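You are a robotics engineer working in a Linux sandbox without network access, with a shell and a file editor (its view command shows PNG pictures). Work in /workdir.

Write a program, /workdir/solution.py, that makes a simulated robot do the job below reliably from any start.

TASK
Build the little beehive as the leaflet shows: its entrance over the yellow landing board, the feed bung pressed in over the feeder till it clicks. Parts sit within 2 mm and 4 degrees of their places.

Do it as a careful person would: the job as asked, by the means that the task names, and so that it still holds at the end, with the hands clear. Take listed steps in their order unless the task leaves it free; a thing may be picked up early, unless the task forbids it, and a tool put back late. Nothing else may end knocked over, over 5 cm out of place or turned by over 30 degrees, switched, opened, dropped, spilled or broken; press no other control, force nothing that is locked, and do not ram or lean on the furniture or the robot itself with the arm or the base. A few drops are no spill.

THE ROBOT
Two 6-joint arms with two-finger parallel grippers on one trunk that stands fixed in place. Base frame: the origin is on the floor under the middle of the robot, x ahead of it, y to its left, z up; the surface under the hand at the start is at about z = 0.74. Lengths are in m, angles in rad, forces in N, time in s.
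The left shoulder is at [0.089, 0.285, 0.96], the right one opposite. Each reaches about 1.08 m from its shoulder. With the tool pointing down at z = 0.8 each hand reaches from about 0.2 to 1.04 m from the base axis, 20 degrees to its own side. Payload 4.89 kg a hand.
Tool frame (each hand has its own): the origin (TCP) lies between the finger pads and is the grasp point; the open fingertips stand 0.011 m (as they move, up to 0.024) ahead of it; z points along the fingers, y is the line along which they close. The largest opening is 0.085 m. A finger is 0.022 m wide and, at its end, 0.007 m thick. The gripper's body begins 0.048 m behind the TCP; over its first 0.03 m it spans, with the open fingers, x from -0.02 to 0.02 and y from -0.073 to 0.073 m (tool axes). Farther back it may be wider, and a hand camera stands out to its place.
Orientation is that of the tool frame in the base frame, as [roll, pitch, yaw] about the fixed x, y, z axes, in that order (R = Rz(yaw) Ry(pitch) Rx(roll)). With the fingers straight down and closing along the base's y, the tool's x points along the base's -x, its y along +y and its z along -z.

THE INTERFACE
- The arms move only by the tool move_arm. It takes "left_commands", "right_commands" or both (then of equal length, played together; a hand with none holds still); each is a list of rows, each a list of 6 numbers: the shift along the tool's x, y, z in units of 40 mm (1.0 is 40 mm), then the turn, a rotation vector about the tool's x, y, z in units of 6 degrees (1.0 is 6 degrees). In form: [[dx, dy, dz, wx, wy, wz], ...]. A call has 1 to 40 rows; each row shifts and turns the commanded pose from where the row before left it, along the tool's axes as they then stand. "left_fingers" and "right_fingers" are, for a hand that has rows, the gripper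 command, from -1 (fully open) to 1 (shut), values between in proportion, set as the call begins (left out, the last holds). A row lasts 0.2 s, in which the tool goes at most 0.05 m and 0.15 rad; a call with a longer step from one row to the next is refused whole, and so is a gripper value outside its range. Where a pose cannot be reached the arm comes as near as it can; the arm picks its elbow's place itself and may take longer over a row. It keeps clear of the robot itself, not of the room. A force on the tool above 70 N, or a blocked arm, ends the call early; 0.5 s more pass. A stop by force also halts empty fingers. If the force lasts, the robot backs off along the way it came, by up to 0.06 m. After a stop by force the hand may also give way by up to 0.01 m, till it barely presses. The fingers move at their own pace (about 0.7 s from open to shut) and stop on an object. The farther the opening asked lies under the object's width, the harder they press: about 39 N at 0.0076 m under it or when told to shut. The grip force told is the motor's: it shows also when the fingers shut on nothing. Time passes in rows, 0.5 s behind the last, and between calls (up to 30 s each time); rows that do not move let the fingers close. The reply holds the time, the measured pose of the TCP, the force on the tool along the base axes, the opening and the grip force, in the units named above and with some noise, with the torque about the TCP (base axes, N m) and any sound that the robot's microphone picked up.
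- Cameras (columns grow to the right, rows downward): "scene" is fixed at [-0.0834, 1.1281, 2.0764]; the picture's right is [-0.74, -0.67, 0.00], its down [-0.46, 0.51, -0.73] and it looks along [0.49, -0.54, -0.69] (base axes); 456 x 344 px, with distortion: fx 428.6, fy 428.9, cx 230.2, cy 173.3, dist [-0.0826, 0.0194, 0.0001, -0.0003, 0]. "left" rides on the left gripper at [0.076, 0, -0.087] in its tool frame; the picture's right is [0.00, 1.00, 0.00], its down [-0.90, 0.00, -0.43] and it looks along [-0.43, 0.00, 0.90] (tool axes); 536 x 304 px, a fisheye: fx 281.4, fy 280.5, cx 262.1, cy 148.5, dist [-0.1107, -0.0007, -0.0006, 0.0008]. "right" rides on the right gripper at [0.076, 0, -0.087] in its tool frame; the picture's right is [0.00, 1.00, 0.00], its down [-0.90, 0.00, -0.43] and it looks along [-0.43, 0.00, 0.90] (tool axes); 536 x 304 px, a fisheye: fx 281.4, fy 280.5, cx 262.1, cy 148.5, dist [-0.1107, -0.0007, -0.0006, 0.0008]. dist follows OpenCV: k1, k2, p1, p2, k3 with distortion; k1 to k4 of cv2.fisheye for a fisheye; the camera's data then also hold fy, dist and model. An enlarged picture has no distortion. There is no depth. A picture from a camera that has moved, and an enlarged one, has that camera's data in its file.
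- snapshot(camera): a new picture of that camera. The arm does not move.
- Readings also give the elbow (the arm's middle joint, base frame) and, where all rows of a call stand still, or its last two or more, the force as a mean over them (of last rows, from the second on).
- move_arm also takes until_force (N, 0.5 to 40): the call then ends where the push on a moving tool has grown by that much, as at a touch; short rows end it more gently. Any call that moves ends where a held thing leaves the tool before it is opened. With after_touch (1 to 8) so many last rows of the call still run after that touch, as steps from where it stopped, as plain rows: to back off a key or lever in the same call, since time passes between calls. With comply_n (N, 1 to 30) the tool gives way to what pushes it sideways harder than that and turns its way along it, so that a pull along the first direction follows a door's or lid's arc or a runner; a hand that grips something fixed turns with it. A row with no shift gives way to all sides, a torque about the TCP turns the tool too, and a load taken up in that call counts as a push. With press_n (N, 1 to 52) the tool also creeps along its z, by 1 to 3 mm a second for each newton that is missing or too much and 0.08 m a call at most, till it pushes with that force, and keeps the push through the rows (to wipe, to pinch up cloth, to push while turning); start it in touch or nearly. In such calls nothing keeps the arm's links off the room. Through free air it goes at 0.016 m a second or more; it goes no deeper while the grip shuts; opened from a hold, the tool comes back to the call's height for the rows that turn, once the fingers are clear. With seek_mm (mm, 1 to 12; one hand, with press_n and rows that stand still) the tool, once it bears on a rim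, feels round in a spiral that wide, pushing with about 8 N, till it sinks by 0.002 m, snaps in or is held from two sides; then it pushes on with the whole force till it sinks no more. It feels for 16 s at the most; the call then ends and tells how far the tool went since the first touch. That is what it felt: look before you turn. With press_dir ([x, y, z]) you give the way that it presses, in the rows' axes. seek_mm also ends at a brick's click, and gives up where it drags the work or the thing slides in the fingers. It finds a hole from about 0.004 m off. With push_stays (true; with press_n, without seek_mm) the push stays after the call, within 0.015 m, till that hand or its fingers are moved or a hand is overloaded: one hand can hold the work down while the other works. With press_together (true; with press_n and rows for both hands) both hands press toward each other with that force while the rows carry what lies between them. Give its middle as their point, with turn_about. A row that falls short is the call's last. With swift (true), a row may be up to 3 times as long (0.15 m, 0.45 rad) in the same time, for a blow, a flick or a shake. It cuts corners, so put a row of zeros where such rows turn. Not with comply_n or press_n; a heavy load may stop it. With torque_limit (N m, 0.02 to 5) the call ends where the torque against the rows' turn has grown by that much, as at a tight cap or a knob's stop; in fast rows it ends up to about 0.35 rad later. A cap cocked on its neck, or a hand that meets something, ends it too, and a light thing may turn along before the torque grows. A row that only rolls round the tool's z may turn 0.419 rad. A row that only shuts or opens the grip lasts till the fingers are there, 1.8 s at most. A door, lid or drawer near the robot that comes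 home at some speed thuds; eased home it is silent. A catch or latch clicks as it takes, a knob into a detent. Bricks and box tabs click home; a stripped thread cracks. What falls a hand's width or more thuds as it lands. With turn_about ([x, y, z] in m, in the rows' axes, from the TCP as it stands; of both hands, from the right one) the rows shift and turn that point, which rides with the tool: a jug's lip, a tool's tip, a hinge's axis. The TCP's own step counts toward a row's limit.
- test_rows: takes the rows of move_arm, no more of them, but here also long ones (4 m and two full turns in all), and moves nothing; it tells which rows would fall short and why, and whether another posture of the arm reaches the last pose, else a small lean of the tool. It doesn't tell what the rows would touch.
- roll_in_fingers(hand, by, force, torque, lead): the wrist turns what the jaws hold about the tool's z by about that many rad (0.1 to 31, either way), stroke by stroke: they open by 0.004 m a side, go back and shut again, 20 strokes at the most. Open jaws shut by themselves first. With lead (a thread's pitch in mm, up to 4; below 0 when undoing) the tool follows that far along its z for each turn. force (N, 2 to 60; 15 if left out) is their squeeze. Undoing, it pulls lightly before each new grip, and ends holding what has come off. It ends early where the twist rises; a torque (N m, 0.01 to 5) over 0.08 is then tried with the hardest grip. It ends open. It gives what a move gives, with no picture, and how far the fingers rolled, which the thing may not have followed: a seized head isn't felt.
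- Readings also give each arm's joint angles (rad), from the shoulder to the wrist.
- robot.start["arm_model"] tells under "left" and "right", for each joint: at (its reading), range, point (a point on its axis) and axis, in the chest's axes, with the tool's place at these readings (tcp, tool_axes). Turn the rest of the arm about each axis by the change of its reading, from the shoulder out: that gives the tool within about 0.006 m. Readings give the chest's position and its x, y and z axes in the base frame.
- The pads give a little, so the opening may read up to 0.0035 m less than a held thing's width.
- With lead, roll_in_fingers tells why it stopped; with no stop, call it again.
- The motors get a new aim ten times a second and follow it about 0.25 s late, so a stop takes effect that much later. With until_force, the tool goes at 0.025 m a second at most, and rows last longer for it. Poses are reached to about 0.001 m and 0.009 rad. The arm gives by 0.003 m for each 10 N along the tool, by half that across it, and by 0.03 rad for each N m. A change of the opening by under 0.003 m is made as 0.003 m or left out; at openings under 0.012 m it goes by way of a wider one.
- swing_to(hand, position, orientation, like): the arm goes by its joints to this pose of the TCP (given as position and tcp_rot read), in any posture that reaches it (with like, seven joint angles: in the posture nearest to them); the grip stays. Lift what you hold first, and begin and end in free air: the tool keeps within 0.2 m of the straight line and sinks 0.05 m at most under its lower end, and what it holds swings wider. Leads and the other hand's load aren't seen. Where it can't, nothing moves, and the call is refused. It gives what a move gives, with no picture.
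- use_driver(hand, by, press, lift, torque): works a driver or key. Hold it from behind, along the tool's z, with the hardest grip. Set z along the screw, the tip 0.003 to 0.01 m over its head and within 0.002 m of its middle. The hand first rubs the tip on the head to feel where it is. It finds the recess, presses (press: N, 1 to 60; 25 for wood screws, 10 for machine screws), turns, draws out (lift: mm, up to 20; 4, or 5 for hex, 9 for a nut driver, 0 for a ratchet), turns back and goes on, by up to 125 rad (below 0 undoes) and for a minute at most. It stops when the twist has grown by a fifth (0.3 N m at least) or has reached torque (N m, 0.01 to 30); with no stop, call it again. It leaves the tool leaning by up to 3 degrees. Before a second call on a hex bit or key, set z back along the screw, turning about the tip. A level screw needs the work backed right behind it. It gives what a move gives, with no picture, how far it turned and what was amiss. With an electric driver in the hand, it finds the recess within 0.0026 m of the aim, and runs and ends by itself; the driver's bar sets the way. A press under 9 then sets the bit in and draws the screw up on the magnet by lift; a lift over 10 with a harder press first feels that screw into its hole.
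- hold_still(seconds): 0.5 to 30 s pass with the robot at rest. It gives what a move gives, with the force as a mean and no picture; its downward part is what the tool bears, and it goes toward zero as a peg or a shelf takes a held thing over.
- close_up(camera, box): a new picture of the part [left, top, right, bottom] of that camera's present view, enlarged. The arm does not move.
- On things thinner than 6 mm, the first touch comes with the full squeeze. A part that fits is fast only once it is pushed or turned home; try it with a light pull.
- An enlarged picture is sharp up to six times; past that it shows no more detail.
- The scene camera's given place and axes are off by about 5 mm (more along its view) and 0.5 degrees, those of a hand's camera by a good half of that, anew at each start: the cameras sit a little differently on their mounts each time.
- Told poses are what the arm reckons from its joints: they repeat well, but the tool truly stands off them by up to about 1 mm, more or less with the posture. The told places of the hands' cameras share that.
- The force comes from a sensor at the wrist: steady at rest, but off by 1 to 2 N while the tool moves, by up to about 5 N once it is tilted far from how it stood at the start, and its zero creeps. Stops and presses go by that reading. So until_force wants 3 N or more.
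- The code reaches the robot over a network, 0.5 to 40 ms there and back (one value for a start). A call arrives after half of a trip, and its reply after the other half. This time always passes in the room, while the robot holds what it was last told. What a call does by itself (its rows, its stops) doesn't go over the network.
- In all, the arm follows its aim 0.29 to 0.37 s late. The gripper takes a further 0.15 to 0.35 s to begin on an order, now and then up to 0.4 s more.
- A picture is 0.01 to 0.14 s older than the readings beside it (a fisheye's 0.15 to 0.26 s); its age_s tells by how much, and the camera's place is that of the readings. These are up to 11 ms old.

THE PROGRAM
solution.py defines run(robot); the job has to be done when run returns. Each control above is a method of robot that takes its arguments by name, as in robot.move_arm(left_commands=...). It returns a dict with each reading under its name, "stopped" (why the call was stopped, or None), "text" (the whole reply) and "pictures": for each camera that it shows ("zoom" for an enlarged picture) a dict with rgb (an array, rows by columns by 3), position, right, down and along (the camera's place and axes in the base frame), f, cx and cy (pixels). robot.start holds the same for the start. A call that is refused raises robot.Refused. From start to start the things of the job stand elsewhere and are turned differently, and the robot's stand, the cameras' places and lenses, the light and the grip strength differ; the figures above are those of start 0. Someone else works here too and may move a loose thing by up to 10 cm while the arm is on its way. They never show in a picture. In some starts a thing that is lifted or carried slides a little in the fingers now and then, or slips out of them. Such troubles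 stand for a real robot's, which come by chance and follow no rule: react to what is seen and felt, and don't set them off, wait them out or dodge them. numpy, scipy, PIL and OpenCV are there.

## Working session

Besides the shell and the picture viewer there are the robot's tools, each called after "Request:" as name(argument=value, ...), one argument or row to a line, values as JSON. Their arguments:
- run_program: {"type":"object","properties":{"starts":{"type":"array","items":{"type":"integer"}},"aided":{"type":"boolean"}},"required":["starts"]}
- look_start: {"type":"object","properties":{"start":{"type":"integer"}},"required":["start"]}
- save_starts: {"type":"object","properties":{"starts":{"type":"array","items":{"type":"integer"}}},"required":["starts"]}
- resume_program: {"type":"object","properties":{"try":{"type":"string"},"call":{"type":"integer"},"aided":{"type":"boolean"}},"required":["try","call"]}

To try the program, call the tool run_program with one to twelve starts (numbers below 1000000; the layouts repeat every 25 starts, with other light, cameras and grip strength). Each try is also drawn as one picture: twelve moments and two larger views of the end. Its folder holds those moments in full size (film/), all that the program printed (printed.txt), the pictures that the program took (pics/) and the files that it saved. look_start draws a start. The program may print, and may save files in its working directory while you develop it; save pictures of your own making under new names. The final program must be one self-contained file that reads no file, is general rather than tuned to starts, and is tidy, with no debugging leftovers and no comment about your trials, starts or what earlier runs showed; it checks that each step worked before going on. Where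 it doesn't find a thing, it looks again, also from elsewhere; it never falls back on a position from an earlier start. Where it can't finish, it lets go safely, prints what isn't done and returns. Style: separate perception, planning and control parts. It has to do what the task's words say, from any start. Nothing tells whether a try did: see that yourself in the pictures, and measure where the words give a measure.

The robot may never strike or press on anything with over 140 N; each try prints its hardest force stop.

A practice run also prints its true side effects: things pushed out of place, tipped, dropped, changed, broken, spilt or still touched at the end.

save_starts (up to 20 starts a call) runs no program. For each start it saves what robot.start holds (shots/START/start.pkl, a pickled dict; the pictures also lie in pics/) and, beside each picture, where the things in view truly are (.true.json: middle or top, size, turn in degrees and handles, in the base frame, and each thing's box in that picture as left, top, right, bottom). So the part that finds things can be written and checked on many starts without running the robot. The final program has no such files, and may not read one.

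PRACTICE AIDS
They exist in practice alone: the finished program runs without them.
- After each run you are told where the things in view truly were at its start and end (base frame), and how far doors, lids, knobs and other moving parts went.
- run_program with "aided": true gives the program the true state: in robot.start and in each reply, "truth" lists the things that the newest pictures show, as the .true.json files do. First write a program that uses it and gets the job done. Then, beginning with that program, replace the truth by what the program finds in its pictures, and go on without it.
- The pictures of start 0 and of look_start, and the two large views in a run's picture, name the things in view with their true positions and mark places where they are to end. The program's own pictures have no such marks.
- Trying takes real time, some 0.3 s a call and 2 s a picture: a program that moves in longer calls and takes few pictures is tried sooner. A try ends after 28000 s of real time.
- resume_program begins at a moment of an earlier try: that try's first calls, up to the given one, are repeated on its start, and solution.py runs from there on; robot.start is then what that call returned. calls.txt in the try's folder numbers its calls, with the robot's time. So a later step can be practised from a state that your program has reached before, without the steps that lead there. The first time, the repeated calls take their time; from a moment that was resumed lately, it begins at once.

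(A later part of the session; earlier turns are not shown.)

```bash
cd /workdir; cat src/30_vision.py src/31_search.py
```

```text
# ======================================================================================
# Perception: pictures and fitting models to their edges
# ======================================================================================


# Colour of each material against the table's: log red/green, log green/blue and log brightness,
# then how far each of the three may stray.
TONES = {
    "table": (0.0, 0.0, 0.0, 0.05, 0.07, 0.6), "wood": (0.09, 0.07, 0.0, 0.055, 0.085, 0.7),
    "orange": (0.37, 0.48, -0.15, 0.12, 0.16, 0.7), "red": (0.67, 0.03, -0.4, 0.17, 0.14, 0.8),
    "slot": (0.58, 0.0, -0.8, 0.25, 0.15, 0.5), "brown": (0.21, 0.06, -0.5, 0.06, 0.08, 0.4),
    "white": (-0.13, -0.13, 0.3, 0.045, 0.06, 0.7), "blue": (-0.38, -0.35, -0.4, 0.12, 0.12, 0.8),
    "green": (-0.4, 0.02, -0.5, 0.11, 0.12, 0.7), "yellow": (0.04, 0.77, -0.1, 0.08, 0.2, 0.7),
    "wax": (0.18, 0.75, -0.7, 0.13, 0.35, 0.9), "steel": (-0.19, -0.24, 0.3, 0.05, 0.06, 0.6),
    "grid": (-0.18, -0.21, 0.0, 0.045, 0.055, 0.5), "black": (0.02, 0.03, -1.0, 0.18, 0.25, 0.45),
    "zinc": (0.0, 0.0, -0.6, 0.15, 0.2, 0.6),
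}


class Camera:
    """What has been learnt about a camera: how it sits on its mount and how it sees the table."""

    def __init__(self):
        self.mount = np.eye(4)
        self.table_tone = np.array([0.21, 0.32, 0.0])


class View:
    """A picture from a hand's camera, with the tool's pose and the opening at which it was taken."""

    def __init__(self, picture, source, hand, tool, opening):
        self.source, self.hand, self.tool, self.opening = source, hand, tool, opening
        self.told = tool @ CAMERA_IN_TOOL
        self.focal = np.array([picture["f"], picture.get("fy", picture["f"])])
        self.middle = np.array([picture["cx"], picture["cy"]])
        self.model, self.dist = picture.get("model"), picture.get("dist")
        self.rgb = picture["rgb"]
        self.hidden = [(hand_shape(opening, False), tool)]
        self._gradients = {}

    @property
    def camera(self):
        return self.told @ self.source.mount

    @property
    def eye(self):
        return self.camera[:3, 3]

    def project(self, points, camera=None):
        local = apply(inverse(self.camera if camera is None else camera), points)
        flat, depth = local[..., :2], local[..., 2:]
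        if self.model == "fisheye":
            radius = np.linalg.norm(flat, axis=-1, keepdims=True) + 1e-12
            angle = np.minimum(np.arctan2(radius, depth), 1.6)
            flat = flat / radius * angle * (1 + sum(k * angle ** (2 * i + 2) for i, k in enumerate(self.dist)))
        else:
            flat = flat / np.maximum(depth, 1e-4)
        return flat * self.focal + self.middle

    def covers(self, pixels, border=3):
        rows, columns = self.rgb.shape[:2]
        inside = (pixels > border).all(-1) & (pixels < [columns - 1 - border, rows - 1 - border]).all(-1)
        if self.model == "fisheye":
            inside &= np.linalg.norm((pixels - self.middle) / self.focal, axis=-1) < 0.88
        return inside

    def sees(self, points, skip=None):
        """Which points are in the picture and not behind any of the things in `hidden`."""
        seen = self.covers(self.project(points))
        for shape, place in self.hidden:
            if shape is not skip and seen.any():
                back = inverse(place)
                seen[seen] = ~shape.hides(apply(back, points[seen]), apply(back, self.eye), MM)
        return seen

    def slant(self, point):
        """How far from straight down the camera looks at the point."""
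        return np.arccos(unit(self.eye - point)[2])

    def pixels_per_metre(self, point):
        local = apply(inverse(self.camera), point)
        return self.focal[0] / (np.linalg.norm(local) if self.model == "fisheye" else max(local[2], 0.02))

    def gradients(self, blur):
        """Column and row gradients of the logarithm of each colour."""
        blur = max(0.8, round(blur * 2) / 2)
        if blur not in self._gradients:
            image = np.log(cv2.GaussianBlur(self.rgb.astype(np.float32), (0, 0), blur) + 0.2 * self.rgb.mean())
            grey = image.mean(2, keepdims=True)
            image = (grey + 2.0 * (image - grey)).astype(np.float32)
            self._gradients[blur] = [cv2.Sobel(image, cv2.CV_32F, *d, ksize=1) * blur for d in ((1, 0), (0, 1))]
        return self._gradients[blur]

    def tones(self):
        """The picture as log red/green, log green/blue and log brightness against the usual one."""
        image = np.log(cv2.GaussianBlur(self.rgb.astype(np.float32), (0, 0), 0.9) + 3)
        rows, columns = image.shape[:2]
        brightness = image.mean(2)
        brightness -= np.percentile(brightness[:3 * rows // 4, columns // 6:5 * columns // 6], 60)
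        return np.dstack([image[..., 0] - image[..., 1], image[..., 1] - image[..., 2], brightness])

    def likeness(self, tones, material):
        """From 0 to 1, how well tones of this picture match the material."""
        usual, stray = np.reshape(TONES[material], (2, 3))
        off = (tones - np.float32(self.source.table_tone + usual)) / np.float32(stray)
        return np.exp(np.square(off) @ np.full(3, -0.5, np.float32))


def sample(image, pixels):
    """Bilinear samples of the image at pixels of the shape (rows, columns, 2)."""
    return cv2.remap(image, np.ascontiguousarray(pixels, np.float32), None, cv2.INTER_LINEAR)


class EdgeProfiles:
    """Edge strength across each visible model edge of one part in one view."""
    STEP = 0.5

    def __init__(self, view, shape, place, reach, most=1500):
        self.view = view
        points, tangents = shape.outline(apply(inverse(place), view.eye))
        seen = view.sees(apply(place, points), skip=shape)
        seen = np.flatnonzero(seen)[::seen.sum() // most + 1]
        points, tangents = points[seen], tangents[seen]
        pixels = view.project(apply(place, points))
        along = view.project(apply(place, points + MM * tangents)) - pixels
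        self.scale = view.pixels_per_metre(apply(place, shape.centre))
        length = np.linalg.norm(along, axis=1)
        long_enough = length > 0.25 * MM * self.scale
        self.points, self.tangents, self.pixels = points[long_enough], tangents[long_enough], pixels[long_enough]
        along = along[long_enough] / length[long_enough, None]
        self.share = self._shares()
        self.normals = along[:, ::-1] * [1, -1]
        half = int(max(reach * self.scale, 3) / self.STEP) + 1
        self.offsets = np.arange(-half, half + 1) * self.STEP
        self.strength = np.zeros((len(self.points), len(self.offsets)), np.float32)
        if len(self.points):
            gx, gy = view.gradients(0.2 * MM * self.scale)
            line = self.pixels[:, None] + self.offsets[:, None] * self.normals[:, None]
            spread = max(1.0, 0.8 * MM * self.scale)
            nx, ny = self.normals[:, 0, None, None], self.normals[:, 1, None, None]
            across = sum(nx * sample(gx, line + k * spread * along[:, None])
                         + ny * sample(gy, line + k * spread * along[:, None]) for k in (-1, 0, 1)) / 3
            self.strength = np.linalg.norm(across, axis=2)
        self._find_peaks()

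    def _shares(self):
        """The weight of each point. The points of one edge err together, so a long edge counts little more than a short one."""
        lines = np.round(np.c_[np.cross(self.points, self.tangents) / (0.1 * MM), 10 * np.abs(self.tangents)])
        _, line, counts = np.unique(lines, axis=0, return_inverse=True, return_counts=True)
        return 1 / (0.4 + counts[line.ravel()] / 14)

    def _find_peaks(self):
        before, here, after = self.strength[:, :-2], self.strength[:, 1:-1], self.strength[:, 2:]
        is_peak = (here > before) & (here >= after) & (here > 0.015)
        self.peak_weight = np.where(is_peak, here ** 2 / (here ** 2 + 0.06 ** 2), 0.0)
        bend = np.minimum(before - 2 * here + after, -1e-9)
        self.peak_offset = self.offsets[1:-1] + self.STEP * np.clip(0.5 * (before - after) / bend, -1, 1)

    def moved(self, place, camera=None):
        """How far each edge point lies along its normal from where it was sampled, in pixels."""
        return ((self.view.project(apply(place, self.points), camera) - self.pixels) * self.normals).sum(1)

    def pull(self, moved, spread):
        """For each edge point the offset of the picture's edge that it belongs to, and a weight."""
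        sigma = max(spread * self.scale, 0.6)
        weights = self.peak_weight * np.exp(-0.5 * ((self.peak_offset - moved[:, None]) / sigma) ** 2)
        total = weights.sum(1)
        return (weights * self.peak_offset).sum(1) / (total + 1e-9), total / (total + 0.25), sigma

    def equations(self, moved_at, x, spread):
        """Normal equations for the step from x that brings the edge points onto the picture's edges."""
        moved, slopes = slopes_of(moved_at, x)
        target, weight, sigma = self.pull(moved, spread)
        weighted = slopes * weight * self.share * 0.25 / sigma ** 2
        return weighted @ slopes.T, weighted @ (target - moved)

    def closeness(self, spread):
        """For each edge point and offset, from 0 to 1, how clearly the picture has an edge near there."""
        sigma = max(spread * self.scale, 0.7) / self.STEP
        padded = np.pad(self.peak_weight, ((0, 0), (1, 1)))
        result = padded.copy()
        for k in range(1, min(int(2.5 * sigma) + 1, padded.shape[1])):
            faded = padded * np.exp(-0.5 * (k / sigma) ** 2)
            result[:, k:] = np.maximum(result[:, k:], faded[:, :-k])
            result[:, :-k] = np.maximum(result[:, :-k], faded[:, k:])
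        return result

    def look_up(self, table, moved):
        columns = np.clip(np.round((moved - self.offsets[0]) / self.STEP).astype(int), 0, len(self.offsets) - 1)
        return table[np.arange(len(table)), columns]


SCHEDULE = ((3 * MM, 1.0 * MM), (2 * MM, 0.5 * MM))


def leeway_of(shifts, turns):
    """How far a pose may be off: three shifts in mm and three turns in degrees."""
    return np.r_[np.multiply(shifts, MM), np.multiply(turns, DEG)]


STANDING = leeway_of((9, 9, 0.15), (0.05, 0.05, 6))
STANDING_NEAR = leeway_of((3, 3, 0.15), (0.05, 0.05, 2))


def slopes_of(moved_at, x):
    moved = moved_at(x)
    return moved, np.array([moved_at(x + d) - moved for d in 1e-5 * np.eye(len(x))]) / 1e-5


def likeliest_change(profiles, placed, leeway):
    """Tries many changes within the leeway, then ever nearer to the best, with the edges' motion taken as linear."""
    random = np.random.default_rng(0)
    motions = [slopes_of(lambda x: edges.moved(placed(x)), np.zeros(6)) for edges in profiles]
    tries = np.vstack([np.zeros(6), random.uniform(-1, 1, (3000, 6))])
    for spread, scatter in ((1.2 * MM, 0.12), (0.8 * MM, 0.05), (0.5 * MM, 0.0)):
        score = sum(edges.look_up(edges.closeness(spread), moved + (tries * leeway) @ slopes) @ edges.share
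                    for edges, (moved, slopes) in zip(profiles, motions))
        best = tries[np.argsort(-score * (1 - 0.01 * (tries ** 2).sum(1)))[:25]]
        tries = np.vstack([best, np.repeat(best, 40, axis=0) + scatter * random.normal(size=(1000, 6))])
    return best[0] * leeway


def edge_quality(shape, place, views):
    """From about 0 for chance to 1, how well the shape's edges lie on those of the pictures."""
    here, chance, shares = [], [], []
    for edges in (EdgeProfiles(view, shape, place, 5 * MM) for view in views):
        table = edges.closeness(0.5 * MM)
        here.extend(edges.look_up(table, np.zeros(len(table))))
        chance.extend(table.mean(1))
        shares.extend(edges.share)
    if len(here) <= 12:
        return 0.0
    here, chance = np.average([here, chance], axis=1, weights=shares)
    return (here - chance) / (1 - chance)


def fit_pose(shape, start, views, leeway, pivot=None, axes=np.eye(3)):
    """The pose within the leeway of start at which the shape's edges lie on those of the pictures.

    The leeway counts along the axes and about the pivot."""
    pivot = apply(start, shape.centre) if pivot is None else pivot

    def placed(x):
        return nudged(start, np.r_[axes @ x[:3], axes @ x[3:]], pivot)

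    reach = min(np.linalg.norm(leeway[:3]) + shape.radius * leeway[3:].max(), 25 * MM)
    change = likeliest_change([EdgeProfiles(view, shape, start, reach, most=350) for view in views], placed, leeway)
    for reach, spread in SCHEDULE:
        profiles = [EdgeProfiles(view, shape, placed(change), reach) for view in views]
        for _ in range(5):
            normal, right = np.diag(leeway ** -2.0), -change / leeway ** 2
            for edges in profiles:
                matrix, vector = edges.equations(lambda x: edges.moved(placed(x)), change, spread)
                normal, right = normal + matrix, right + vector
            change = change + 1.3 * np.linalg.solve(normal, right)
    return placed(change)


def locate_camera(views):
    """Corrects where a hand's camera sits on its mount, from how it sees the pads of the wide open fingers."""
    views = [copy.copy(view) for view in views]
    for view in views:
        view.hidden, view.told = [], CAMERA_IN_TOOL
    camera = views[0].camera
    rough = fit_pose(OPEN_PADS, np.eye(4), views, leeway_of((8, 8, 13), (0.2, 0.2, 0.4)), camera[:3, 3], camera[:3, :3])
    fits = [fit_pose(OPEN_PADS, shifted(rough, slid * MM * UP), views, leeway_of((1, 1, 1), (0.05, 0.05, 0.3)))
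            for slid in (-6, -3, 0, 3, 6)]
    pads = max(fits, key=lambda place: edge_quality(OPEN_PADS, place, views))
    views[0].source.mount = inverse(CAMERA_IN_TOOL) @ inverse(pads) @ camera


def calibrate(standing, views):
    """Corrects how the hand cameras are turned on their mounts, from pictures of parts that stand on the table.

    standing: a list of [shape, pose]; the poses are refined along with the cameras."""
    sources = list({id(view.source): view.source for view in views}.values())
    leeway = np.r_[np.tile(leeway_of((0.03, 0.03, 0.06), (0.3, 0.3, 0.1)), len(sources)),
                   np.tile([20 * MM, 20 * MM, 10 * DEG], len(standing))]
    mounts, places = [source.mount for source in sources], [place for _, place in standing]

    def mounted(c, x):
        return mounts[c] @ nudged(np.eye(4), x, inverse(CAMERA_IN_TOOL)[:3, 3])

    def placed(k, x):
        return nudged(places[k], np.array([x[0], x[1], 0, 0, 0, x[2]]))

    change = np.zeros(len(leeway))
    for reach, spread in ((9 * MM, 4 * MM), (7 * MM, 3 * MM), (5 * MM, 2 * MM)) + SCHEDULE + SCHEDULE[-1:]:
        pairs = []
        for (k, (shape, place)), view in itertools.product(enumerate(standing), views):
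            if view.covers(view.project(apply(place, shape.centre))) and view.slant(place[:3, 3]) < 50 * DEG:
                c = sources.index(view.source)
                slots = np.r_[6 * c + np.arange(6), 6 * len(sources) + 3 * k + np.arange(3)]
                pairs.append((EdgeProfiles(view, shape, place, reach), c, k, slots))
        for _ in range(3):
            normal, right = np.diag(leeway ** -2.0), -change / leeway ** 2
            for edges, c, k, slots in pairs:
                matrix, vector = edges.equations(
                    lambda x: edges.moved(placed(k, x[6:]), edges.view.told @ mounted(c, x[:6])), change[slots], spread)
                normal[np.ix_(slots, slots)] += matrix
                right[slots] += vector
            change = change + 1.3 * np.linalg.solve(normal, right)
        for c, source in enumerate(sources):
            source.mount = mounted(c, change[6 * c:6 * c + 6])
        for k, entry in enumerate(standing):
            entry[1] = placed(k, change[6 * len(sources) + 3 * k:])


def colour_match(shape, place, views):
    """From 0 to 1, how well the faces of the shape have their colours in the pictures."""
    matches = {}
    for view in views:
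        points, materials = shape.patches(apply(inverse(place), view.eye))
        points = apply(place, points)
        seen = view.sees(points, skip=shape)
        for material in np.unique(materials[seen]):
            tones = sample(view.tones, view.project(points[seen & (materials == material)])[None])[0]
            matches.setdefault(material, []).extend(view.likeness(tones, material))
    weights = [np.sqrt(len(values)) for values in matches.values()]
    return np.average([np.mean(values) for values in matches.values()], weights=weights) if matches else 0.0


# ======================================================================================
# Perception: searching an area for a part
# ======================================================================================


def table_tone(views):
    """The usual colour of the table's top in these pictures."""
    spots = np.array(list(itertools.product(np.arange(0.68, 1.0, 0.01), np.arange(-0.5, 0.5, 0.01), [TABLE_Z])))
    tones = np.vstack([sample(view.tones, view.project(spots[view.sees(spots)])[None])[0] for view in views])
    tone = np.median(tones, axis=0)
    for width in (0.1, 0.06, 0.04):
        tone = np.median(tones[np.abs(tones - tone)[:, :2].max(1) < width], axis=0)
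    return tone * [1, 1, 0]


class Overlay:
    """Pictures laid over each other on level planes. What stands at a plane's height comes out sharp."""
    CELL = 3 * MM
    LEVEL = 4 * MM
    DIRECTIONS = 12

    def __init__(self, views, low, high, margin=0.14):
        self.views, self.pad = views, int(margin / self.CELL)
        self.origin = np.asarray(low[:2]) - self.pad * self.CELL
        quarter = np.ceil(((np.asarray(high[:2]) - low[:2]) / self.CELL + 2 * self.pad) / 4).astype(int)
        self.size = 4 * quarter - 2 * self.pad
        self.grid = self.origin + self.CELL * np.indices(4 * quarter).transpose(1, 2, 0)
        self.coarse_grid = self.origin + self.CELL * (4 * np.indices(quarter).transpose(1, 2, 0) + 1.5)
        self.masks = [self._clear_pixels(view) for view in views]
        self.tensors = [self._edge_tensor(view) for view in views]
        for name, kept in (("_plane", 4), ("_likeness", 6), ("_edges", 40), ("edge", 150), ("colour", 60)):
            setattr(self, name, functools.lru_cache(maxsize=kept)(getattr(self, name)))

    @staticmethod
    def _clear_pixels(view):
        mask = np.ascontiguousarray(view.covers(np.indices(view.rgb.shape[1::-1]).T), np.float32)
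        for shape, place in view.hidden:
            for low, high in zip(shape.low, shape.high):
                points = apply(place, list(itertools.product(*np.linspace(low, high, 3).T)))
                points = points[apply(inverse(view.camera), points)[:, 2] > 0.01]
                if len(points):
                    cv2.fillConvexPoly(mask, cv2.convexHull(view.project(points).astype(np.int32)), 0)
        return cv2.erode(mask, np.ones((5, 5)))

    def _edge_tensor(self, view):
        scale = view.focal[0] / max(0.1, view.eye[2] - TABLE_Z)
        gx, gy = view.gradients(1.2 * MM * scale)
        tensor = np.dstack([(gx * gx).sum(2), (gx * gy).sum(2), (gy * gy).sum(2)])
        tensor /= tensor[..., :1] + tensor[..., 2:] + 0.12 ** 2
        return cv2.GaussianBlur(tensor, (0, 0), 1.5 * MM * scale)

    def _plane(self, level):
        """For each view: where the plane's cells are in the picture, and how much the view counts there."""
        height = TABLE_Z + level * self.LEVEL
        points = np.dstack([self.coarse_grid, np.full(self.coarse_grid.shape[:2], height)])
        pixels, weights = [], []
        for view, mask in zip(self.views, self.masks):
            steepness = abs(view.eye[2] - height) / np.linalg.norm(points - view.eye, axis=2)
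            pixels.append(cv2.resize(view.project(points).astype(np.float32), None, fx=4, fy=4))
            weights.append(sample(mask, pixels[-1]) * cv2.resize(steepness.astype(np.float32) ** 6, None, fx=4, fy=4))
        total = sum(weights) + 0.01
        return [(p, w / total) for p, w in zip(pixels, weights)]

    def _likeness(self, material):
        return [view.likeness(view.tones, material) for view in self.views]

    def colour(self, level, material):
        return sum(weight * sample(image, pixels) for image, (pixels, weight) in zip(self._likeness(material), self._plane(level)))

    def _edges(self, level):
        """Edge strength times the cosine and the sine of twice the direction of the edge's normal."""
        cosine, sine = 0, 0
        for tensor, (pixels, weight) in zip(self.tensors, self._plane(level)):
            a, b, c = cv2.split(sample(tensor, pixels))
            (ux, vx), (uy, vy) = (cv2.split(np.gradient(pixels, axis=k)) for k in (0, 1))
            xx, yy = a * ux * ux + 2 * b * ux * vx + c * vx * vx, a * uy * uy + 2 * b * uy * vy + c * vy * vy
            xy = a * ux * uy + b * (ux * vy + uy * vx) + c * vx * vy
            share = weight * (a + c) / (xx + yy + 1e-9)
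            cosine, sine = cosine + share * (xx - yy), sine + share * 2 * xy
        return cosine, sine

    def edge(self, level, direction):
        cosine, sine = self._edges(level)
        angle = 2 * np.pi * direction / self.DIRECTIONS
        return np.maximum(0, -float(np.cos(angle)) * cosine - float(np.sin(angle)) * sine)

    def _template(self, shape, rest):
        eye = apply(inverse(rest), [0, 0, 50.0])
        points, tangents = shape.outline(eye)
        tangents = tangents @ rest[:3, :3].T
        level = np.flatnonzero(np.abs(tangents[:, 2]) < 0.7)
        level = level[np.linspace(0, len(level) - 1, min(90, len(level))).astype(int)]
        edges = apply(rest, points[level]), np.arctan2(tangents[level, 1], tangents[level, 0])
        points, materials = shape.patches(eye)
        chosen = []
        for material in np.unique(materials):
            same = np.flatnonzero(materials == material)
            chosen.extend(same[np.linspace(0, len(same) - 1, int(2 * np.sqrt(len(same)))).astype(int)])
        return edges, (apply(rest, points[chosen]), materials[chosen])

    def _gather(self, maps, points):
        total = np.zeros(self.size, np.float32)
        cells = np.clip(self.pad + np.round(points[:, :2] / self.CELL).astype(int), 0, 2 * self.pad)
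        for image, (i, j) in zip(maps, cells):
            total += image[i:i + self.size[0], j:j + self.size[1]]
        return total / len(points)

    def candidates(self, shape, rest, yaws, count):
        """The likeliest poses of the shape, lying like `rest` (a pose over the table) but turned by any of yaws."""
        (edge_points, headings), (patch_points, materials) = self._template(shape, rest)
        edge_levels, patch_levels = (np.round(p[:, 2] / self.LEVEL).astype(int) for p in (edge_points, patch_points))
        for level in np.unique(np.r_[edge_levels, patch_levels]):
            self._edges(level), [self.colour(level, m) for m in materials[patch_levels == level]]
        colours = [self.colour(level, material) for level, material in zip(patch_levels, materials)]
        best, best_yaw = np.zeros(self.size, np.float32), np.zeros(self.size)
        for yaw in yaws:
            directions = np.round((headings + yaw) / np.pi * self.DIRECTIONS).astype(int) % self.DIRECTIONS
            edges = [self.edge(level, direction) for level, direction in zip(edge_levels, directions)]
            score = self._gather(edges, edge_points @ rot_z(yaw).T) * self._gather(colours, patch_points @ rot_z(yaw).T)
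            best_yaw[score > best] = yaw
            best = np.maximum(best, score)
        found = []
        for _ in range(count):
            i, j = np.unravel_index(best.argmax(), best.shape)
            if best[i, j] > 0:
                found.append((float(best[i, j]), flat_pose(*self.grid[i + self.pad, j + self.pad], best_yaw[i, j]) @ rest))
            best[max(0, i - 5):i + 6, max(0, j - 5):j + 6] = 0
        return found
```

```bash
cd /workdir; cat src/32_scene.py src/40_kinematics.py
```

```text
# ======================================================================================
# Perception: where everything is
# ======================================================================================

WORK_AREA = np.array([0.54, -0.68]), np.array([1.2, 0.68])
GOOD_MATCH = 0.22


class Thing:
    """A part or an obstacle. A part is `loose` until it is `built` into the hive."""

    def __init__(self, kind, place):
        self.kind, self.shape, self.pose = kind, copy.copy(kind.shape), place
        self.built = False

    @property
    def loose(self):
        return bool(self.kind.grips) and not self.built


def match(shape, place, views):
    """How well the pictures show the shape at this pose; GOOD_MATCH or more where they do."""
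    return edge_quality(shape, place, views) * np.sqrt(colour_match(shape, place, views))


def fit_resting(kind, shape, start, views):
    """Fits a part that rests on the table or on something. One that doesn't stand upright may also lean."""
    if tilt_of(start) > 20 * DEG:
        axes = rot_z(yaw_of(start))
        return fit_pose(shape, start, views, leeway_of((7, 7, 5), (12, 5, 8)), axes=axes)
    leeway = STANDING * [1, 1, 1, 1, 1, 0.01 if kind.turns == ROUND else 1]
    return fit_pose(shape, start, views, leeway, pivot=start[:3, 3])


def clearest(views, shape, place, count=3):
    """The views that show most of the shape, and from the most nearly above."""
    corners = apply(place, shape.corners)
    ranked = sorted(views, key=lambda view: view.slant(corners.mean(0)) - view.sees(corners, skip=shape).mean())
    return [view for view in ranked[:count] if view.sees(corners, skip=shape).any()]


class Scene:
    """The things on the table as last seen."""

    def __init__(self):
        self.things = []
        self.table = None

    def of(self, kind):
        return [thing for thing in self.things if thing.kind is kind]

    def veil(self, views):
        """Tells the views what may hide something in them."""
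        for view in views:
            view.hidden = view.hidden[:1] + [(thing.shape, thing.pose) for thing in self.things]
        return views

    def is_free(self, shape, place):
        return all(gap(shape, place, other.shape, other.pose, 0) > -4 * MM for other in self.things if other.shape is not shape)

    def search(self, kind, shape, overlay, rests, count=4):
        """The pose at which the overlay's views show the shape best, and how well."""
        yaws = np.arange(0, 360 / kind.turns, 5) * DEG
        found = [(0.0, None)]
        for rest in rests:
            if max(quality for quality, _ in found) > 1.5 * GOOD_MATCH:
                break
            upright = tilt_of(rest) < 20 * DEG
            turned = yaws[:1] if upright and kind.turns == ROUND else yaws if upright else np.arange(72) * 5 * DEG
            for _, guess in overlay.candidates(shape, rest, turned, count):
                views = clearest(overlay.views, shape, guess)
                for start in [guess] + ([half_turned(shape, guess)] if kind.turns == 1 else []):
                    if views and self.is_free(shape, start):
                        place = fit_resting(kind, shape, start, views)
                        found.append((match(shape, place, views), place))
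        return max(found, key=lambda entry: entry[0])

    def update(self, thing, views, reach=0.0):
        """Fits a resting thing anew, and looks for it up to `reach` from there. Tells whether it was found."""
        self.veil(views)
        place = fit_resting(thing.kind, thing.shape, thing.pose, views)
        quality = match(thing.shape, place, views)
        if reach and quality < 2 * GOOD_MATCH:
            middle = apply(thing.pose, thing.shape.centre)[:2]
            other, elsewhere = self.search(thing.kind, thing.shape, Overlay(views, middle - reach, middle + reach), thing.kind.rests)
            if other > 1.15 * quality:
                quality, place = other, min(thing.kind.alike(elsewhere), key=lambda p: turn_between(p, thing.pose))
        dbg_fit('update', thing, place, views, quality) #DEBUG
        if quality > GOOD_MATCH:
            self.shift(thing, place)
        return quality > GOOD_MATCH

    def shift(self, thing, place):
        """Takes the thing's new pose over, also for what is built together with it."""
        change = place @ inverse(thing.pose)
        for other in self.things:
            if other is thing or (other.built and thing.built):
                other.pose = change @ other.pose

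    def take_stock(self, views):
        """Finds the things in pictures of the whole table and calibrates the cameras on them.
        Returns the kinds that were not found."""
        for hand in HANDS:
            own = [view for view in views if view.hand == hand]
            locate_camera(own)
            own[0].source.table_tone = table_tone(own)
        self.things = []
        overlay = Overlay(self.veil(views), *WORK_AREA)
        standing = [[kind.shape, guess] for kind in (HIVE_FLOOR, CROWN_BOARD, HIVE_ROOF, MESH_SCREEN, FONDANT_FEEDER, HIVE_BODY)
                    for _, guess in overlay.candidates(kind.shape, kind.rests[0], np.arange(0, 360 / kind.turns, 5) * DEG, 1)]
        standing += [[FULL_RACK, guess] for _, guess in overlay.candidates(FULL_RACK, np.eye(4), np.arange(120) * 3 * DEG, 1)]
        calibrate(standing, views)

        overlay, missing = Overlay(views, *WORK_AREA), []
        _, rack = self.search(FRAME_RACK, FULL_RACK, overlay, FRAME_RACK.rests, 2)
        self.things.append(Thing(FRAME_RACK, rack))
        self.things += [Thing(kind, rack @ pose([x * MM, 0, RACK_BED])) for kind, x in RACK_SLOTS]
        for kind in (HIVE_BODY, HIVE_ROOF, HIVE_FLOOR, CROWN_BOARD, FONDANT_FEEDER, MESH_SCREEN, FEED_BUNG, CELL_PLUG,
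                     ENTRANCE_SLIDE, BUNG_BLOCK):
            self.veil(views)
            quality, place = self.search(kind, kind.shape, overlay, kind.rests, 4 if kind is BUNG_BLOCK else 2)
            if quality > 0.6 * GOOD_MATCH:
                self.things.append(Thing(kind, place))
            elif kind.grips:
                missing.append(kind)
        behind = Overlay(views, np.array([0.9, -0.5]), np.array([1.18, 0.5]), 0.23)
        feet = behind.candidates(LEAFLET_FOOT, np.eye(4), np.arange(-20, 21, 2) * DEG, 6)
        self.things += [Thing(LEAFLET_STAND, foot) for _, foot in feet if self.is_free(LEAFLET, foot)][:1]
        self.table = self._table_outline(overlay)
        return missing

    def _table_outline(self, overlay):
        """The convex outline of the things and of the bare top around them."""
        bare = cv2.GaussianBlur(overlay.colour(0, "table"), (0, 0), 1.5) > 0.45
        bare = cv2.morphologyEx(bare.astype(np.uint8), cv2.MORPH_OPEN, np.ones((7, 7)))
        corners = np.vstack([apply(thing.pose, thing.shape.corners)[:, :2] for thing in self.things])
        among = np.zeros_like(bare)
        cv2.fillConvexPoly(among, cv2.convexHull(((corners - overlay.origin) / overlay.CELL)[:, ::-1].astype(np.int32)), 1)
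        _, labels = cv2.connectedComponents(bare)
        top = np.isin(labels, labels[(among & bare) > 0])
        return cv2.convexHull(np.vstack([corners, overlay.grid[top]]).astype(np.float32))

    def on_table(self, shape, place, margin=0.0):
        return all(cv2.pointPolygonTest(self.table, (float(x), float(y)), True) > margin
                   for x, y, _ in apply(place, shape.corners))


def half_turned(shape, place):
    """The pose turned half way round about the upright through the shape's middle, or its origin if it stands."""
    pivot = place[:3, 3] if tilt_of(place) < 20 * DEG else apply(place, shape.centre)
    return nudged(place, np.array([0, 0, 0, 0, 0, np.pi]), pivot)


# ======================================================================================
# Planning: reach, clearance, grips and paths
# ======================================================================================

SIDE = {"left": 1, "right": -1}
ARM_SPAN = 0.817
WRIST_ROLL_RANGE = 3.0


def arm_base(hand):
    return np.array([0.06, SIDE[hand] * 0.42, 0.96])


def arm_posture(hand, tool):
    """For a tool pose: the distance from shoulder to wrist, the wrist's swing and roll, and where
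    the wrist's housings are."""
    side, along = SIDE[hand], tool[:3, 2]
    base = arm_base(hand)
    centre = tool[:3, 3] - 0.242 * along - base
    heading = np.arctan2(centre[1], centre[0]) + side * np.arcsin(min(1, 0.134 / np.hypot(*centre[:2])))
    ahead, across = np.array([np.cos(heading), np.sin(heading), 0]), np.array([-np.sin(heading), np.cos(heading), 0])
    link = unit(np.cross(along, across))
    wrist = centre - 0.1 * link
    swing = np.arccos(np.clip(-side * along @ across, -1, 1))
    roll = -side * np.arctan2(np.cross(-link, tool[:3, 0]) @ along, -link @ tool[:3, 0])
    housings = base + np.array([wrist, wrist + side * 0.13 * across])
    return np.hypot(wrist @ ahead, wrist[2]), swing, roll, housings


def strain(hand, tool):
    """0 for an easy pose of the arm, growing towards its limits, infinite beyond them."""
    span, swing, roll, housings = arm_posture(hand, tool)
    if (span > ARM_SPAN - 0.003 or span < 0.25 or abs(swing - np.pi / 2) > 1.1 or abs(roll) > WRIST_ROLL_RANGE
            or housings[:, 2].min() < TABLE_Z + 0.1):
        return np.inf
    return (max(0, span - 0.76) / 0.04) ** 2 + (max(0, abs(roll) - 2.4) / 0.5) ** 2 + (swing - np.pi / 2) ** 2


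def glide(hand, start, end, step=0.04, turn_step=0.12):
    """Poses along the straight line, rolling the way round that the wrist's range allows."""
    twist = 0.0
    rolls = np.unwrap([arm_posture(hand, blend(start, end, s))[2] for s in np.linspace(0, 1, 9)])
    if abs(rolls[-1]) > np.pi and abs(rolls[-1] - rolls[0]) > 0.3:
        twist = SIDE[hand] * np.sign(rolls[-1]) * 2 * np.pi
    probe = [blend(start, end, s) @ pose(rotation=rot_z(s * twist)) for s in np.linspace(0, 1, 13)]
    turn = 12 * max(turn_between(a, b) for a, b in zip(probe, probe[1:]))
    count = max(1, int(np.ceil(max(distance(start, end) / step, turn / turn_step))))
    return [blend(start, end, s) @ pose(rotation=rot_z(s * twist)) for s in np.arange(1, count + 1) / count]


def inward(hand, point):
    """The level direction from the point to the arm's base."""
    return unit((arm_base(hand) - point) * [1, 1, 0])


def backed(tool, length):
    """The tool pose drawn back along the fingers."""
    return tool @ pose([0, 0, -length])
```

```bash
cd /workdir; cat src/41_planner.py src/50_arms.py
```

```text
WRIST_HOUSING = Shape([(-55, 55, -55, 55, -55, 55, "hand")])
HIVE_SPACE = Shape([(-97, 97, -67, 67, 0, 160, "wood"), (-91.5, -7.5, -105, -67, 0, 100, "wood")])
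LET_GO = 4 * MM
LIFT_OFF = 25 * MM


@dataclasses.dataclass
class Move:
    """Taking a thing with a hand and a grip, and letting go of it `drop` above the goal."""
    hand: str
    grip: Grip
    goal: np.ndarray
    cost: float
    drop: float = 0.0


class Planner:
    """Chooses grips, places and paths that the arms reach and that touch nothing in the scene."""

    def __init__(self, scene):
        self.scene = scene
        self.site = None

    def clearance(self, shape, place, without=None, enough=0.03):
        return min([gap(other.shape, other.pose, shape, place, enough) for other in self.scene.things
                    if other is not without], default=1.0)

    def hand_clearance(self, hand, tool, opening, without=None):
        housings = [self.clearance(WRIST_HOUSING, pose(point)) for point in arm_posture(hand, tool)[3]]
        return min(self.clearance(hand_shape(opening), tool, without), *housings)

    def access(self, hand, thing, place, grip, opening, rise=LIFT_OFF):
        """The cost of holding the thing at the place: of reaching it, and of moving straight up from there."""
        tool = place @ grip.tool
        cost = max(strain(hand, tool), strain(hand, shifted(tool, rise * UP)), strain(hand, backed(tool, 0.08)))
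        shut, opened = hand_shape(grip.width), hand_shape(opening)
        if (cost == np.inf or min(height_over_table(shape, tool) for shape in (shut, opened)) < 1.5 * MM
                or gap(thing.shape, place, opened, tool) < 0 or gap(thing.shape, place, shut, tool) < -MM):
            return np.inf
        least = np.inf
        for check, width in [(backed(tool, d), opening) for d in (0, 0.015, 0.035, 0.07)] + [(shifted(tool, rise * UP), grip.width)]:
            least = min(least, self.hand_clearance(hand, check, width, thing))
            if least < 0.8 * MM:
                return np.inf
        return cost + 2 * max(0, 1 - least / (8 * MM))

    def pickups(self, thing, balanced=True):
        """The hands and grips that can take the thing where it is, with their costs."""
        options = [(grip.cost + self.access(hand, thing, thing.pose, grip, grip.opening, LIFT_OFF if balanced else 0), hand, grip)
                   for hand in HANDS for grip in thing.kind.grips if grip.balanced or not balanced]
        return sorted((option for option in options if option[0] < np.inf), key=lambda option: option[0])

    def put_down(self, hand, thing, grip, goals, step=None):
        """The best way to put the thing, held in the grip, at one of the goals; None if there is none."""
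        depth, most = (step.depth * MM + 0.01, step.drop * MM) if step else (LIFT_OFF, 0)
        for drop in np.arange(0, most + 1e-6, MM):
            costs = [self.access(hand, thing, shifted(goal, drop * UP), grip, grip.width + LET_GO, depth - drop)
                     + 0.2 * turn_between(thing.pose, goal) for goal in goals]
            if min(costs) < np.inf:
                return Move(hand, grip, goals[int(np.argmin(costs))], min(costs) + 100 * drop, drop)
        return None

    def transfer(self, thing, goals, step=None, pickups=None):
        """The best way for one hand to bring the thing to one of the goals; None if there is none."""
        best = None
        for cost, hand, grip in self.pickups(thing) if pickups is None else pickups:
            if best and cost >= best.cost:
                break
            move = self.put_down(hand, thing, grip, goals, step)
            if move and (not best or cost + move.cost < best.cost):
                best = dataclasses.replace(move, cost=cost + move.cost)
        return best

    def route(self, hand, start, end, opening, load=None, in_hand=None):
        """Waypoints of a low, clear path from start to end; None if there is none."""
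        def is_clear(a, b, margin):
            for tool in [a] + glide(hand, a, b, 0.02, 0.1):
                if strain(hand, tool) == np.inf or self.hand_clearance(hand, tool, opening, load) < margin:
                    return False
                if load and min(self.clearance(load.shape, tool @ in_hand, load),
                                height_over_table(load.shape, tool @ in_hand)) < margin:
                    return False
            return True

        def above(tool, rise):
            for pull in (0, 0.02, 0.04, 0.07, 0.1):
                top = shifted(tool, rise * UP + pull * inward(hand, tool[:3, 3]))
                if strain(hand, top) < np.inf and (pull == 0 or is_clear(tool, top, 2 * MM)):
                    return top
            return None

        rises = (0, 0.02, 0.045, 0.075, 0.11, 0.15, 0.2)
        firsts, lasts = ([(rise, above(tool, rise)) for rise in rises] for tool in (start, end))
        for margin in (15 * MM, 6 * MM):
            firsts_clear, lasts_clear = ([(rise, top) for rise, top in tops if top is not None and is_clear(top, top, margin)]
                                         for tops in (firsts, lasts))
            for (_, a), (_, b) in sorted(itertools.product(firsts_clear, lasts_clear), key=lambda pair: pair[0][0] + pair[1][0]):
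                middle = blend(a, b, 0.5)
                for via in ([], [shifted(middle, 0.08 * inward(hand, middle[:3, 3]))]):
                    if all(is_clear(p, q, margin) for p, q in zip([a] + via, via + [b])):
                        return [a] + via + [b, end]
        return None

    def viewpoint(self, hand, thing, tool, opening):
        """A pose behind the tool pose from which the hand's camera has the thing in view."""
        far = backed(tool, 0.08 + 0.4 * thing.shape.radius)
        fine = strain(hand, far) < np.inf and self.hand_clearance(hand, far, opening) > 10 * MM
        return far if fine else backed(tool, 0.08)

    def choose_site(self):
        """Where to build: a place that both arms reach easily and from which little has to be cleared."""
        floor = self.scene.of(HIVE_FLOOR)[0]
        key_points = np.array([(-62, 0, 0), (65, 0, 0), (-49.5, -90, 0), (0, 61, 0), (0, -61, 0)]) * MM
        places = [flat_pose(x, y, yaw * DEG) for x in np.arange(0.68, 0.87, 0.02) for y in np.arange(-0.14, 0.17, 0.02)
                  for yaw in range(0, 360, 15)]
        options = []
        for place in [floor.pose] + places:
            farthest = max(np.linalg.norm((apply(place, key_points) - arm_base(hand))[:, :2], axis=1).max() for hand in HANDS)
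            if farthest < 0.9 and (place is floor.pose or self.scene.on_table(FLOOR, place, 5 * MM)):
                cost = (max(0, farthest - 0.83) / 0.05) ** 2 + 0.3 * turn_between(place, floor.pose)
                options.append((cost + (-2 if place is floor.pose else 0) + self._crowding(place, floor), place))
        pickups, best = self.pickups(floor), (np.inf, None)
        for cost, place in sorted(options, key=lambda option: option[0])[:60]:
            if cost < best[0] and place is not floor.pose:
                cost += min([c + strain(hand, place @ grip.tool) for c, hand, grip in pickups], default=np.inf) / 2
            best = min(best, (cost, place), key=lambda option: option[0])
        return best[1]

    def _crowding(self, site, floor):
        cost = 0.0
        for other in self.scene.things:
            apart = gap(other.shape, other.pose, HIVE_SPACE, site) if other is not floor else 1.0
            if apart >= self.room_needed(other):
                cost += 0.7 * max(0, 1 - apart / 0.05)
            elif not other.loose or other.kind in (WAX_FRAME, DIVISION_BOARD):
                return np.inf
            else:
                cost += 3 if other.kind in (MESH_SCREEN, FONDANT_FEEDER) else 6
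        return cost

    @staticmethod
    def room_needed(thing):
        """How far the thing has to be from the hive, for the hive to be built and the thing to be taken."""
        return 35 * MM if thing.shape.radius < 0.05 else 14 * MM

    def in_the_way(self):
        return [thing for thing in self.scene.things if thing.loose and thing.kind is not HIVE_FLOOR
                and gap(thing.shape, thing.pose, HIVE_SPACE, self.site) < self.room_needed(thing) - 3 * MM]

    def spots(self, thing):
        """Free places on the table for the thing, the handiest first."""
        options = []
        level = nudged(thing.pose, np.zeros(6))
        level[:2, 3] -= apply(level, thing.shape.centre)[:2]
        for x, y in itertools.product(np.arange(0.62, 0.96, 0.025), np.arange(-0.6, 0.61, 0.025)):
            for yaw in np.arange(0, 2 * np.pi / thing.kind.turns - 1e-6, np.pi / 4):
                place = flat_pose(x, y, yaw, 0) @ level
                reach = min(np.linalg.norm((place[:3, 3] - arm_base(hand))[:2]) for hand in HANDS)
                options.append((2 * distance(place, thing.pose) + (max(0, reach - 0.8) / 0.05) ** 2 + 0.1 * abs(wrap(yaw)), place))
        for room in (40 * MM, 20 * MM):
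            for _, place in sorted(options, key=lambda option: option[0]):
                if (self.scene.on_table(thing.shape, place, 10 * MM) and self.clearance(thing.shape, place, thing, room) > room
                        and (self.site is None or gap(thing.shape, place, HIVE_SPACE, self.site) > room + 15 * MM)):
                    yield place

    def set_aside(self, thing, then=None):
        """A move that puts the thing on a free spot at which `then` holds; None if there is none."""
        pickups, origin = self.pickups(thing), thing.pose
        for spot in itertools.islice(self.spots(thing), 150 if pickups else 0):
            move = self.transfer(thing, [spot], pickups=pickups)
            if move and self._holds_at(thing, spot, then or (lambda: self.pickups(thing))):
                return move
        return None

    @staticmethod
    def _holds_at(thing, place, condition):
        origin, thing.pose = thing.pose, place
        try:
            return bool(condition())
        finally:
            thing.pose = origin

    def drag(self, thing):
        """A straight pull over the table that brings a far thing to where it can be lifted; None if there is none."""
        best = None
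        pickups = self.pickups(thing, balanced=False)
        for side, heading in itertools.product(HANDS, np.arange(-60, 61, 15) * DEG):
            way = rot_z(heading) @ inward(side, thing.pose[:3, 3])
            least = min(8 * MM, self.clearance(thing.shape, thing.pose, thing) - MM)
            for length in np.arange(0.02, 0.21, 0.02):
                goal = shifted(thing.pose, length * way)
                if self.clearance(thing.shape, goal, thing) < least:
                    break
                lifting = self._lifting_cost(thing, goal) + 8 * length
                for cost, hand, grip in pickups[:4]:
                    if cost / 2 + lifting < (best.cost if best else np.inf):
                        if self.access(hand, thing, goal, grip, grip.opening, 0) < np.inf:
                            best = Move(hand, grip, goal, cost / 2 + lifting)
        return best

    def _lifting_cost(self, thing, place):
        return min(grip.cost + strain(hand, shifted(place @ grip.tool, 0.05 * UP))
                   for hand in HANDS for grip in thing.kind.grips if grip.balanced)

    def hand_over(self, thing, goals, step):
        """Two moves that meet in the air: one hand takes the thing, the other takes it over and puts it
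        at a goal. None if there are none."""
        takings = self.pickups(thing)
        placings = [self.put_down(hand, thing, grip, goals, step) for hand in HANDS for grip in thing.kind.grips if grip.balanced]
        pairs = [(cost + second.cost + second.grip.cost, hand, grip, second)
                 for cost, hand, grip in takings for second in placings if second and second.hand != hand]
        best = (np.inf, None)
        for cost, hand, grip, second in sorted(pairs, key=lambda pair: pair[0]):
            if cost >= best[0]:
                break
            if gap(hand_shape(grip.opening), grip.tool, hand_shape(second.grip.opening), second.grip.tool) > 5 * MM:
                effort, place = self.meeting_place(hand, grip, second.grip, thing)
                if cost + effort < best[0]:
                    best = (cost + effort, (Move(hand, grip, place, cost + effort), second))
        return best[1]

    def meeting_place(self, giver, given, taken, thing):
        """The easiest pose of the thing at which both hands hold it, and its cost."""
        a, b = given.tool[:3, 2], taken.tool[:3, 2]
        if abs(a @ b) > 0.8:
            return np.inf, None
        down, across = unit(a + b), unit(a - b)
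        own = np.c_[np.cross(across, down), across, down]
        toward = np.array([0, -SIDE[giver], 0])
        facing = np.c_[np.cross(toward, -UP), toward, -UP] @ own.T
        options = []
        for height, yaw, pitch in itertools.product((0.2, 0.28), (0, -20, 20), (0, -20)):
            rotation = rot_z(yaw * DEG) @ rot_y(pitch * DEG) @ facing
            place = pose(np.array([0.66, 0, TABLE_Z + height]) - rotation @ thing.shape.centre, rotation)
            cost = height + 0.005 * (abs(yaw) + abs(pitch))
            for hand, grip in ((giver, given), (other_hand(giver), taken)):
                for tool in (place @ grip.tool, backed(place @ grip.tool, 0.08)):
                    cost += strain(hand, tool) / 4 if self.hand_clearance(hand, tool, grip.opening, thing) > 0.02 else np.inf
            options.append((cost, place))
        return min(options, key=lambda option: option[0])


def other_hand(hand):
    return HANDS[1 - HANDS.index(hand)]


# ======================================================================================
# Control: the arms
# ======================================================================================

WIDEST = 0.085


def rows_through(poses):
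    steps = [inverse(a) @ b for a, b in zip(poses, poses[1:])]
    return [np.r_[s[:3, 3] / 0.04, rot_vector(s[:3, :3]) / (6 * DEG)].tolist() for s in steps]


class Arms:
    """The robot's calls in terms of poses."""

    def __init__(self, robot):
        self.robot, self.state = robot, robot.start
        self.cameras = {hand: Camera() for hand in HANDS}
        self.aim = {hand: self.tool(hand) for hand in HANDS}
        self.settled = True

    def tool(self, hand):
        return pose(self.state[hand + "_position"], Rotation.from_euler("xyz", self.state[hand + "_tcp_rot"]).as_matrix())

    def opening(self, hand):
        return self.state[hand + "_opening"]

    def force(self, hand):
        return np.array(self.state[hand + "_force"])

    def follow(self, paths, widths=None, **options):
        """Plays a list of poses for each hand in paths. Returns why it was stopped, or None."""
        count = max(map(len, paths.values()))
        paths = {hand: poses + poses[-1:] * (count - len(poses)) for hand, poses in paths.items()}
        options.update({hand + "_fingers": float(np.clip(1 - 2 * width / WIDEST, -1, 1))
                        for hand, width in (widths or {}).items()})
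        for first in range(0, count, 40):
            chunk = {hand: [self.aim[hand]] + poses[first:first + 40] for hand, poses in paths.items()}
            self.state = self.robot.move_arm(**{hand + "_commands": rows_through(poses)
                                                for hand, poses in chunk.items()}, **options)
            self.settled = False
            dbg_call(self, chunk, options) #DEBUG
            for hand, poses in chunk.items():
                self._update_aim(hand, poses)
            if self.state["stopped"]:
                break
        return self.state["stopped"]

    def _update_aim(self, hand, poses):
        """Keeps track of the commanded pose, from which the next rows count."""
        tool, aim = self.tool(hand), poses[-1]
        if self.state["stopped"]:
            passed = [blend(a, b, s) for a, b in zip(poses, poses[1:]) for s in np.linspace(0, 1, 21)]
            aim = min(passed, key=lambda p: distance(p, tool) + 0.05 * turn_between(p, tool))
        pressing = np.linalg.norm(self.force(hand)) > 7
        if not pressing and (distance(aim, tool) > 2 * MM or turn_between(aim, tool) > 0.014):
            aim = tool
        self.aim[hand] = aim

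    def move(self, hand, *targets, step=0.04, width=None, **options):
        """Goes through the targets on straight lines."""
        poses = [self.aim[hand]]
        for target in targets:
            if len(poses) == 1 or distance(poses[-1], target) + turn_between(poses[-1], target) > 1e-6:
                poses += poses[1:][-1:] + glide(hand, poses[-1], target, step, min(0.12, max(4 * step, 0.03)))
        return self.follow({hand: poses[1:]}, None if width is None else {hand: width}, **options)

    def move_both(self, targets, width=None):
        return self.follow({hand: glide(hand, self.aim[hand], target) for hand, target in targets.items()},
                           width and dict.fromkeys(targets, width))

    def set_fingers(self, hand, width):
        self.follow({hand: [self.aim[hand]] * 2}, {hand: width})
        return self.opening(hand)

    def rest(self, seconds=0.5):
        self.state = self.robot.hold_still(seconds=seconds)
        self.settled = True

    def picture(self, hand, points=None):
        """A picture from the hand's camera, enlarged to the points if there are any."""
        if not self.settled:
            self.rest()
        blank = self._view(hand, self.robot.start["pictures"][hand])
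        rows, columns = blank.rgb.shape[:2]
        low, high = np.zeros(2), np.array([columns, rows])
        if points is not None:
            pixels = blank.project(points)
            low = np.clip(pixels.min(0) - 6, 0, high - 60)
            high = np.clip(pixels.max(0) + 6, low + 60, high)
        if high[0] - low[0] > rows:
            picture = self.robot.snapshot(camera=hand)["pictures"][hand]
        else:
            picture = self.robot.close_up(camera=hand, box=[int(v) for v in np.r_[low, high]])["pictures"]["zoom"]
        return self._view(hand, picture)

    def _view(self, hand, picture):
        return View(picture, self.cameras[hand], hand, self.tool(hand), self.opening(hand))
```

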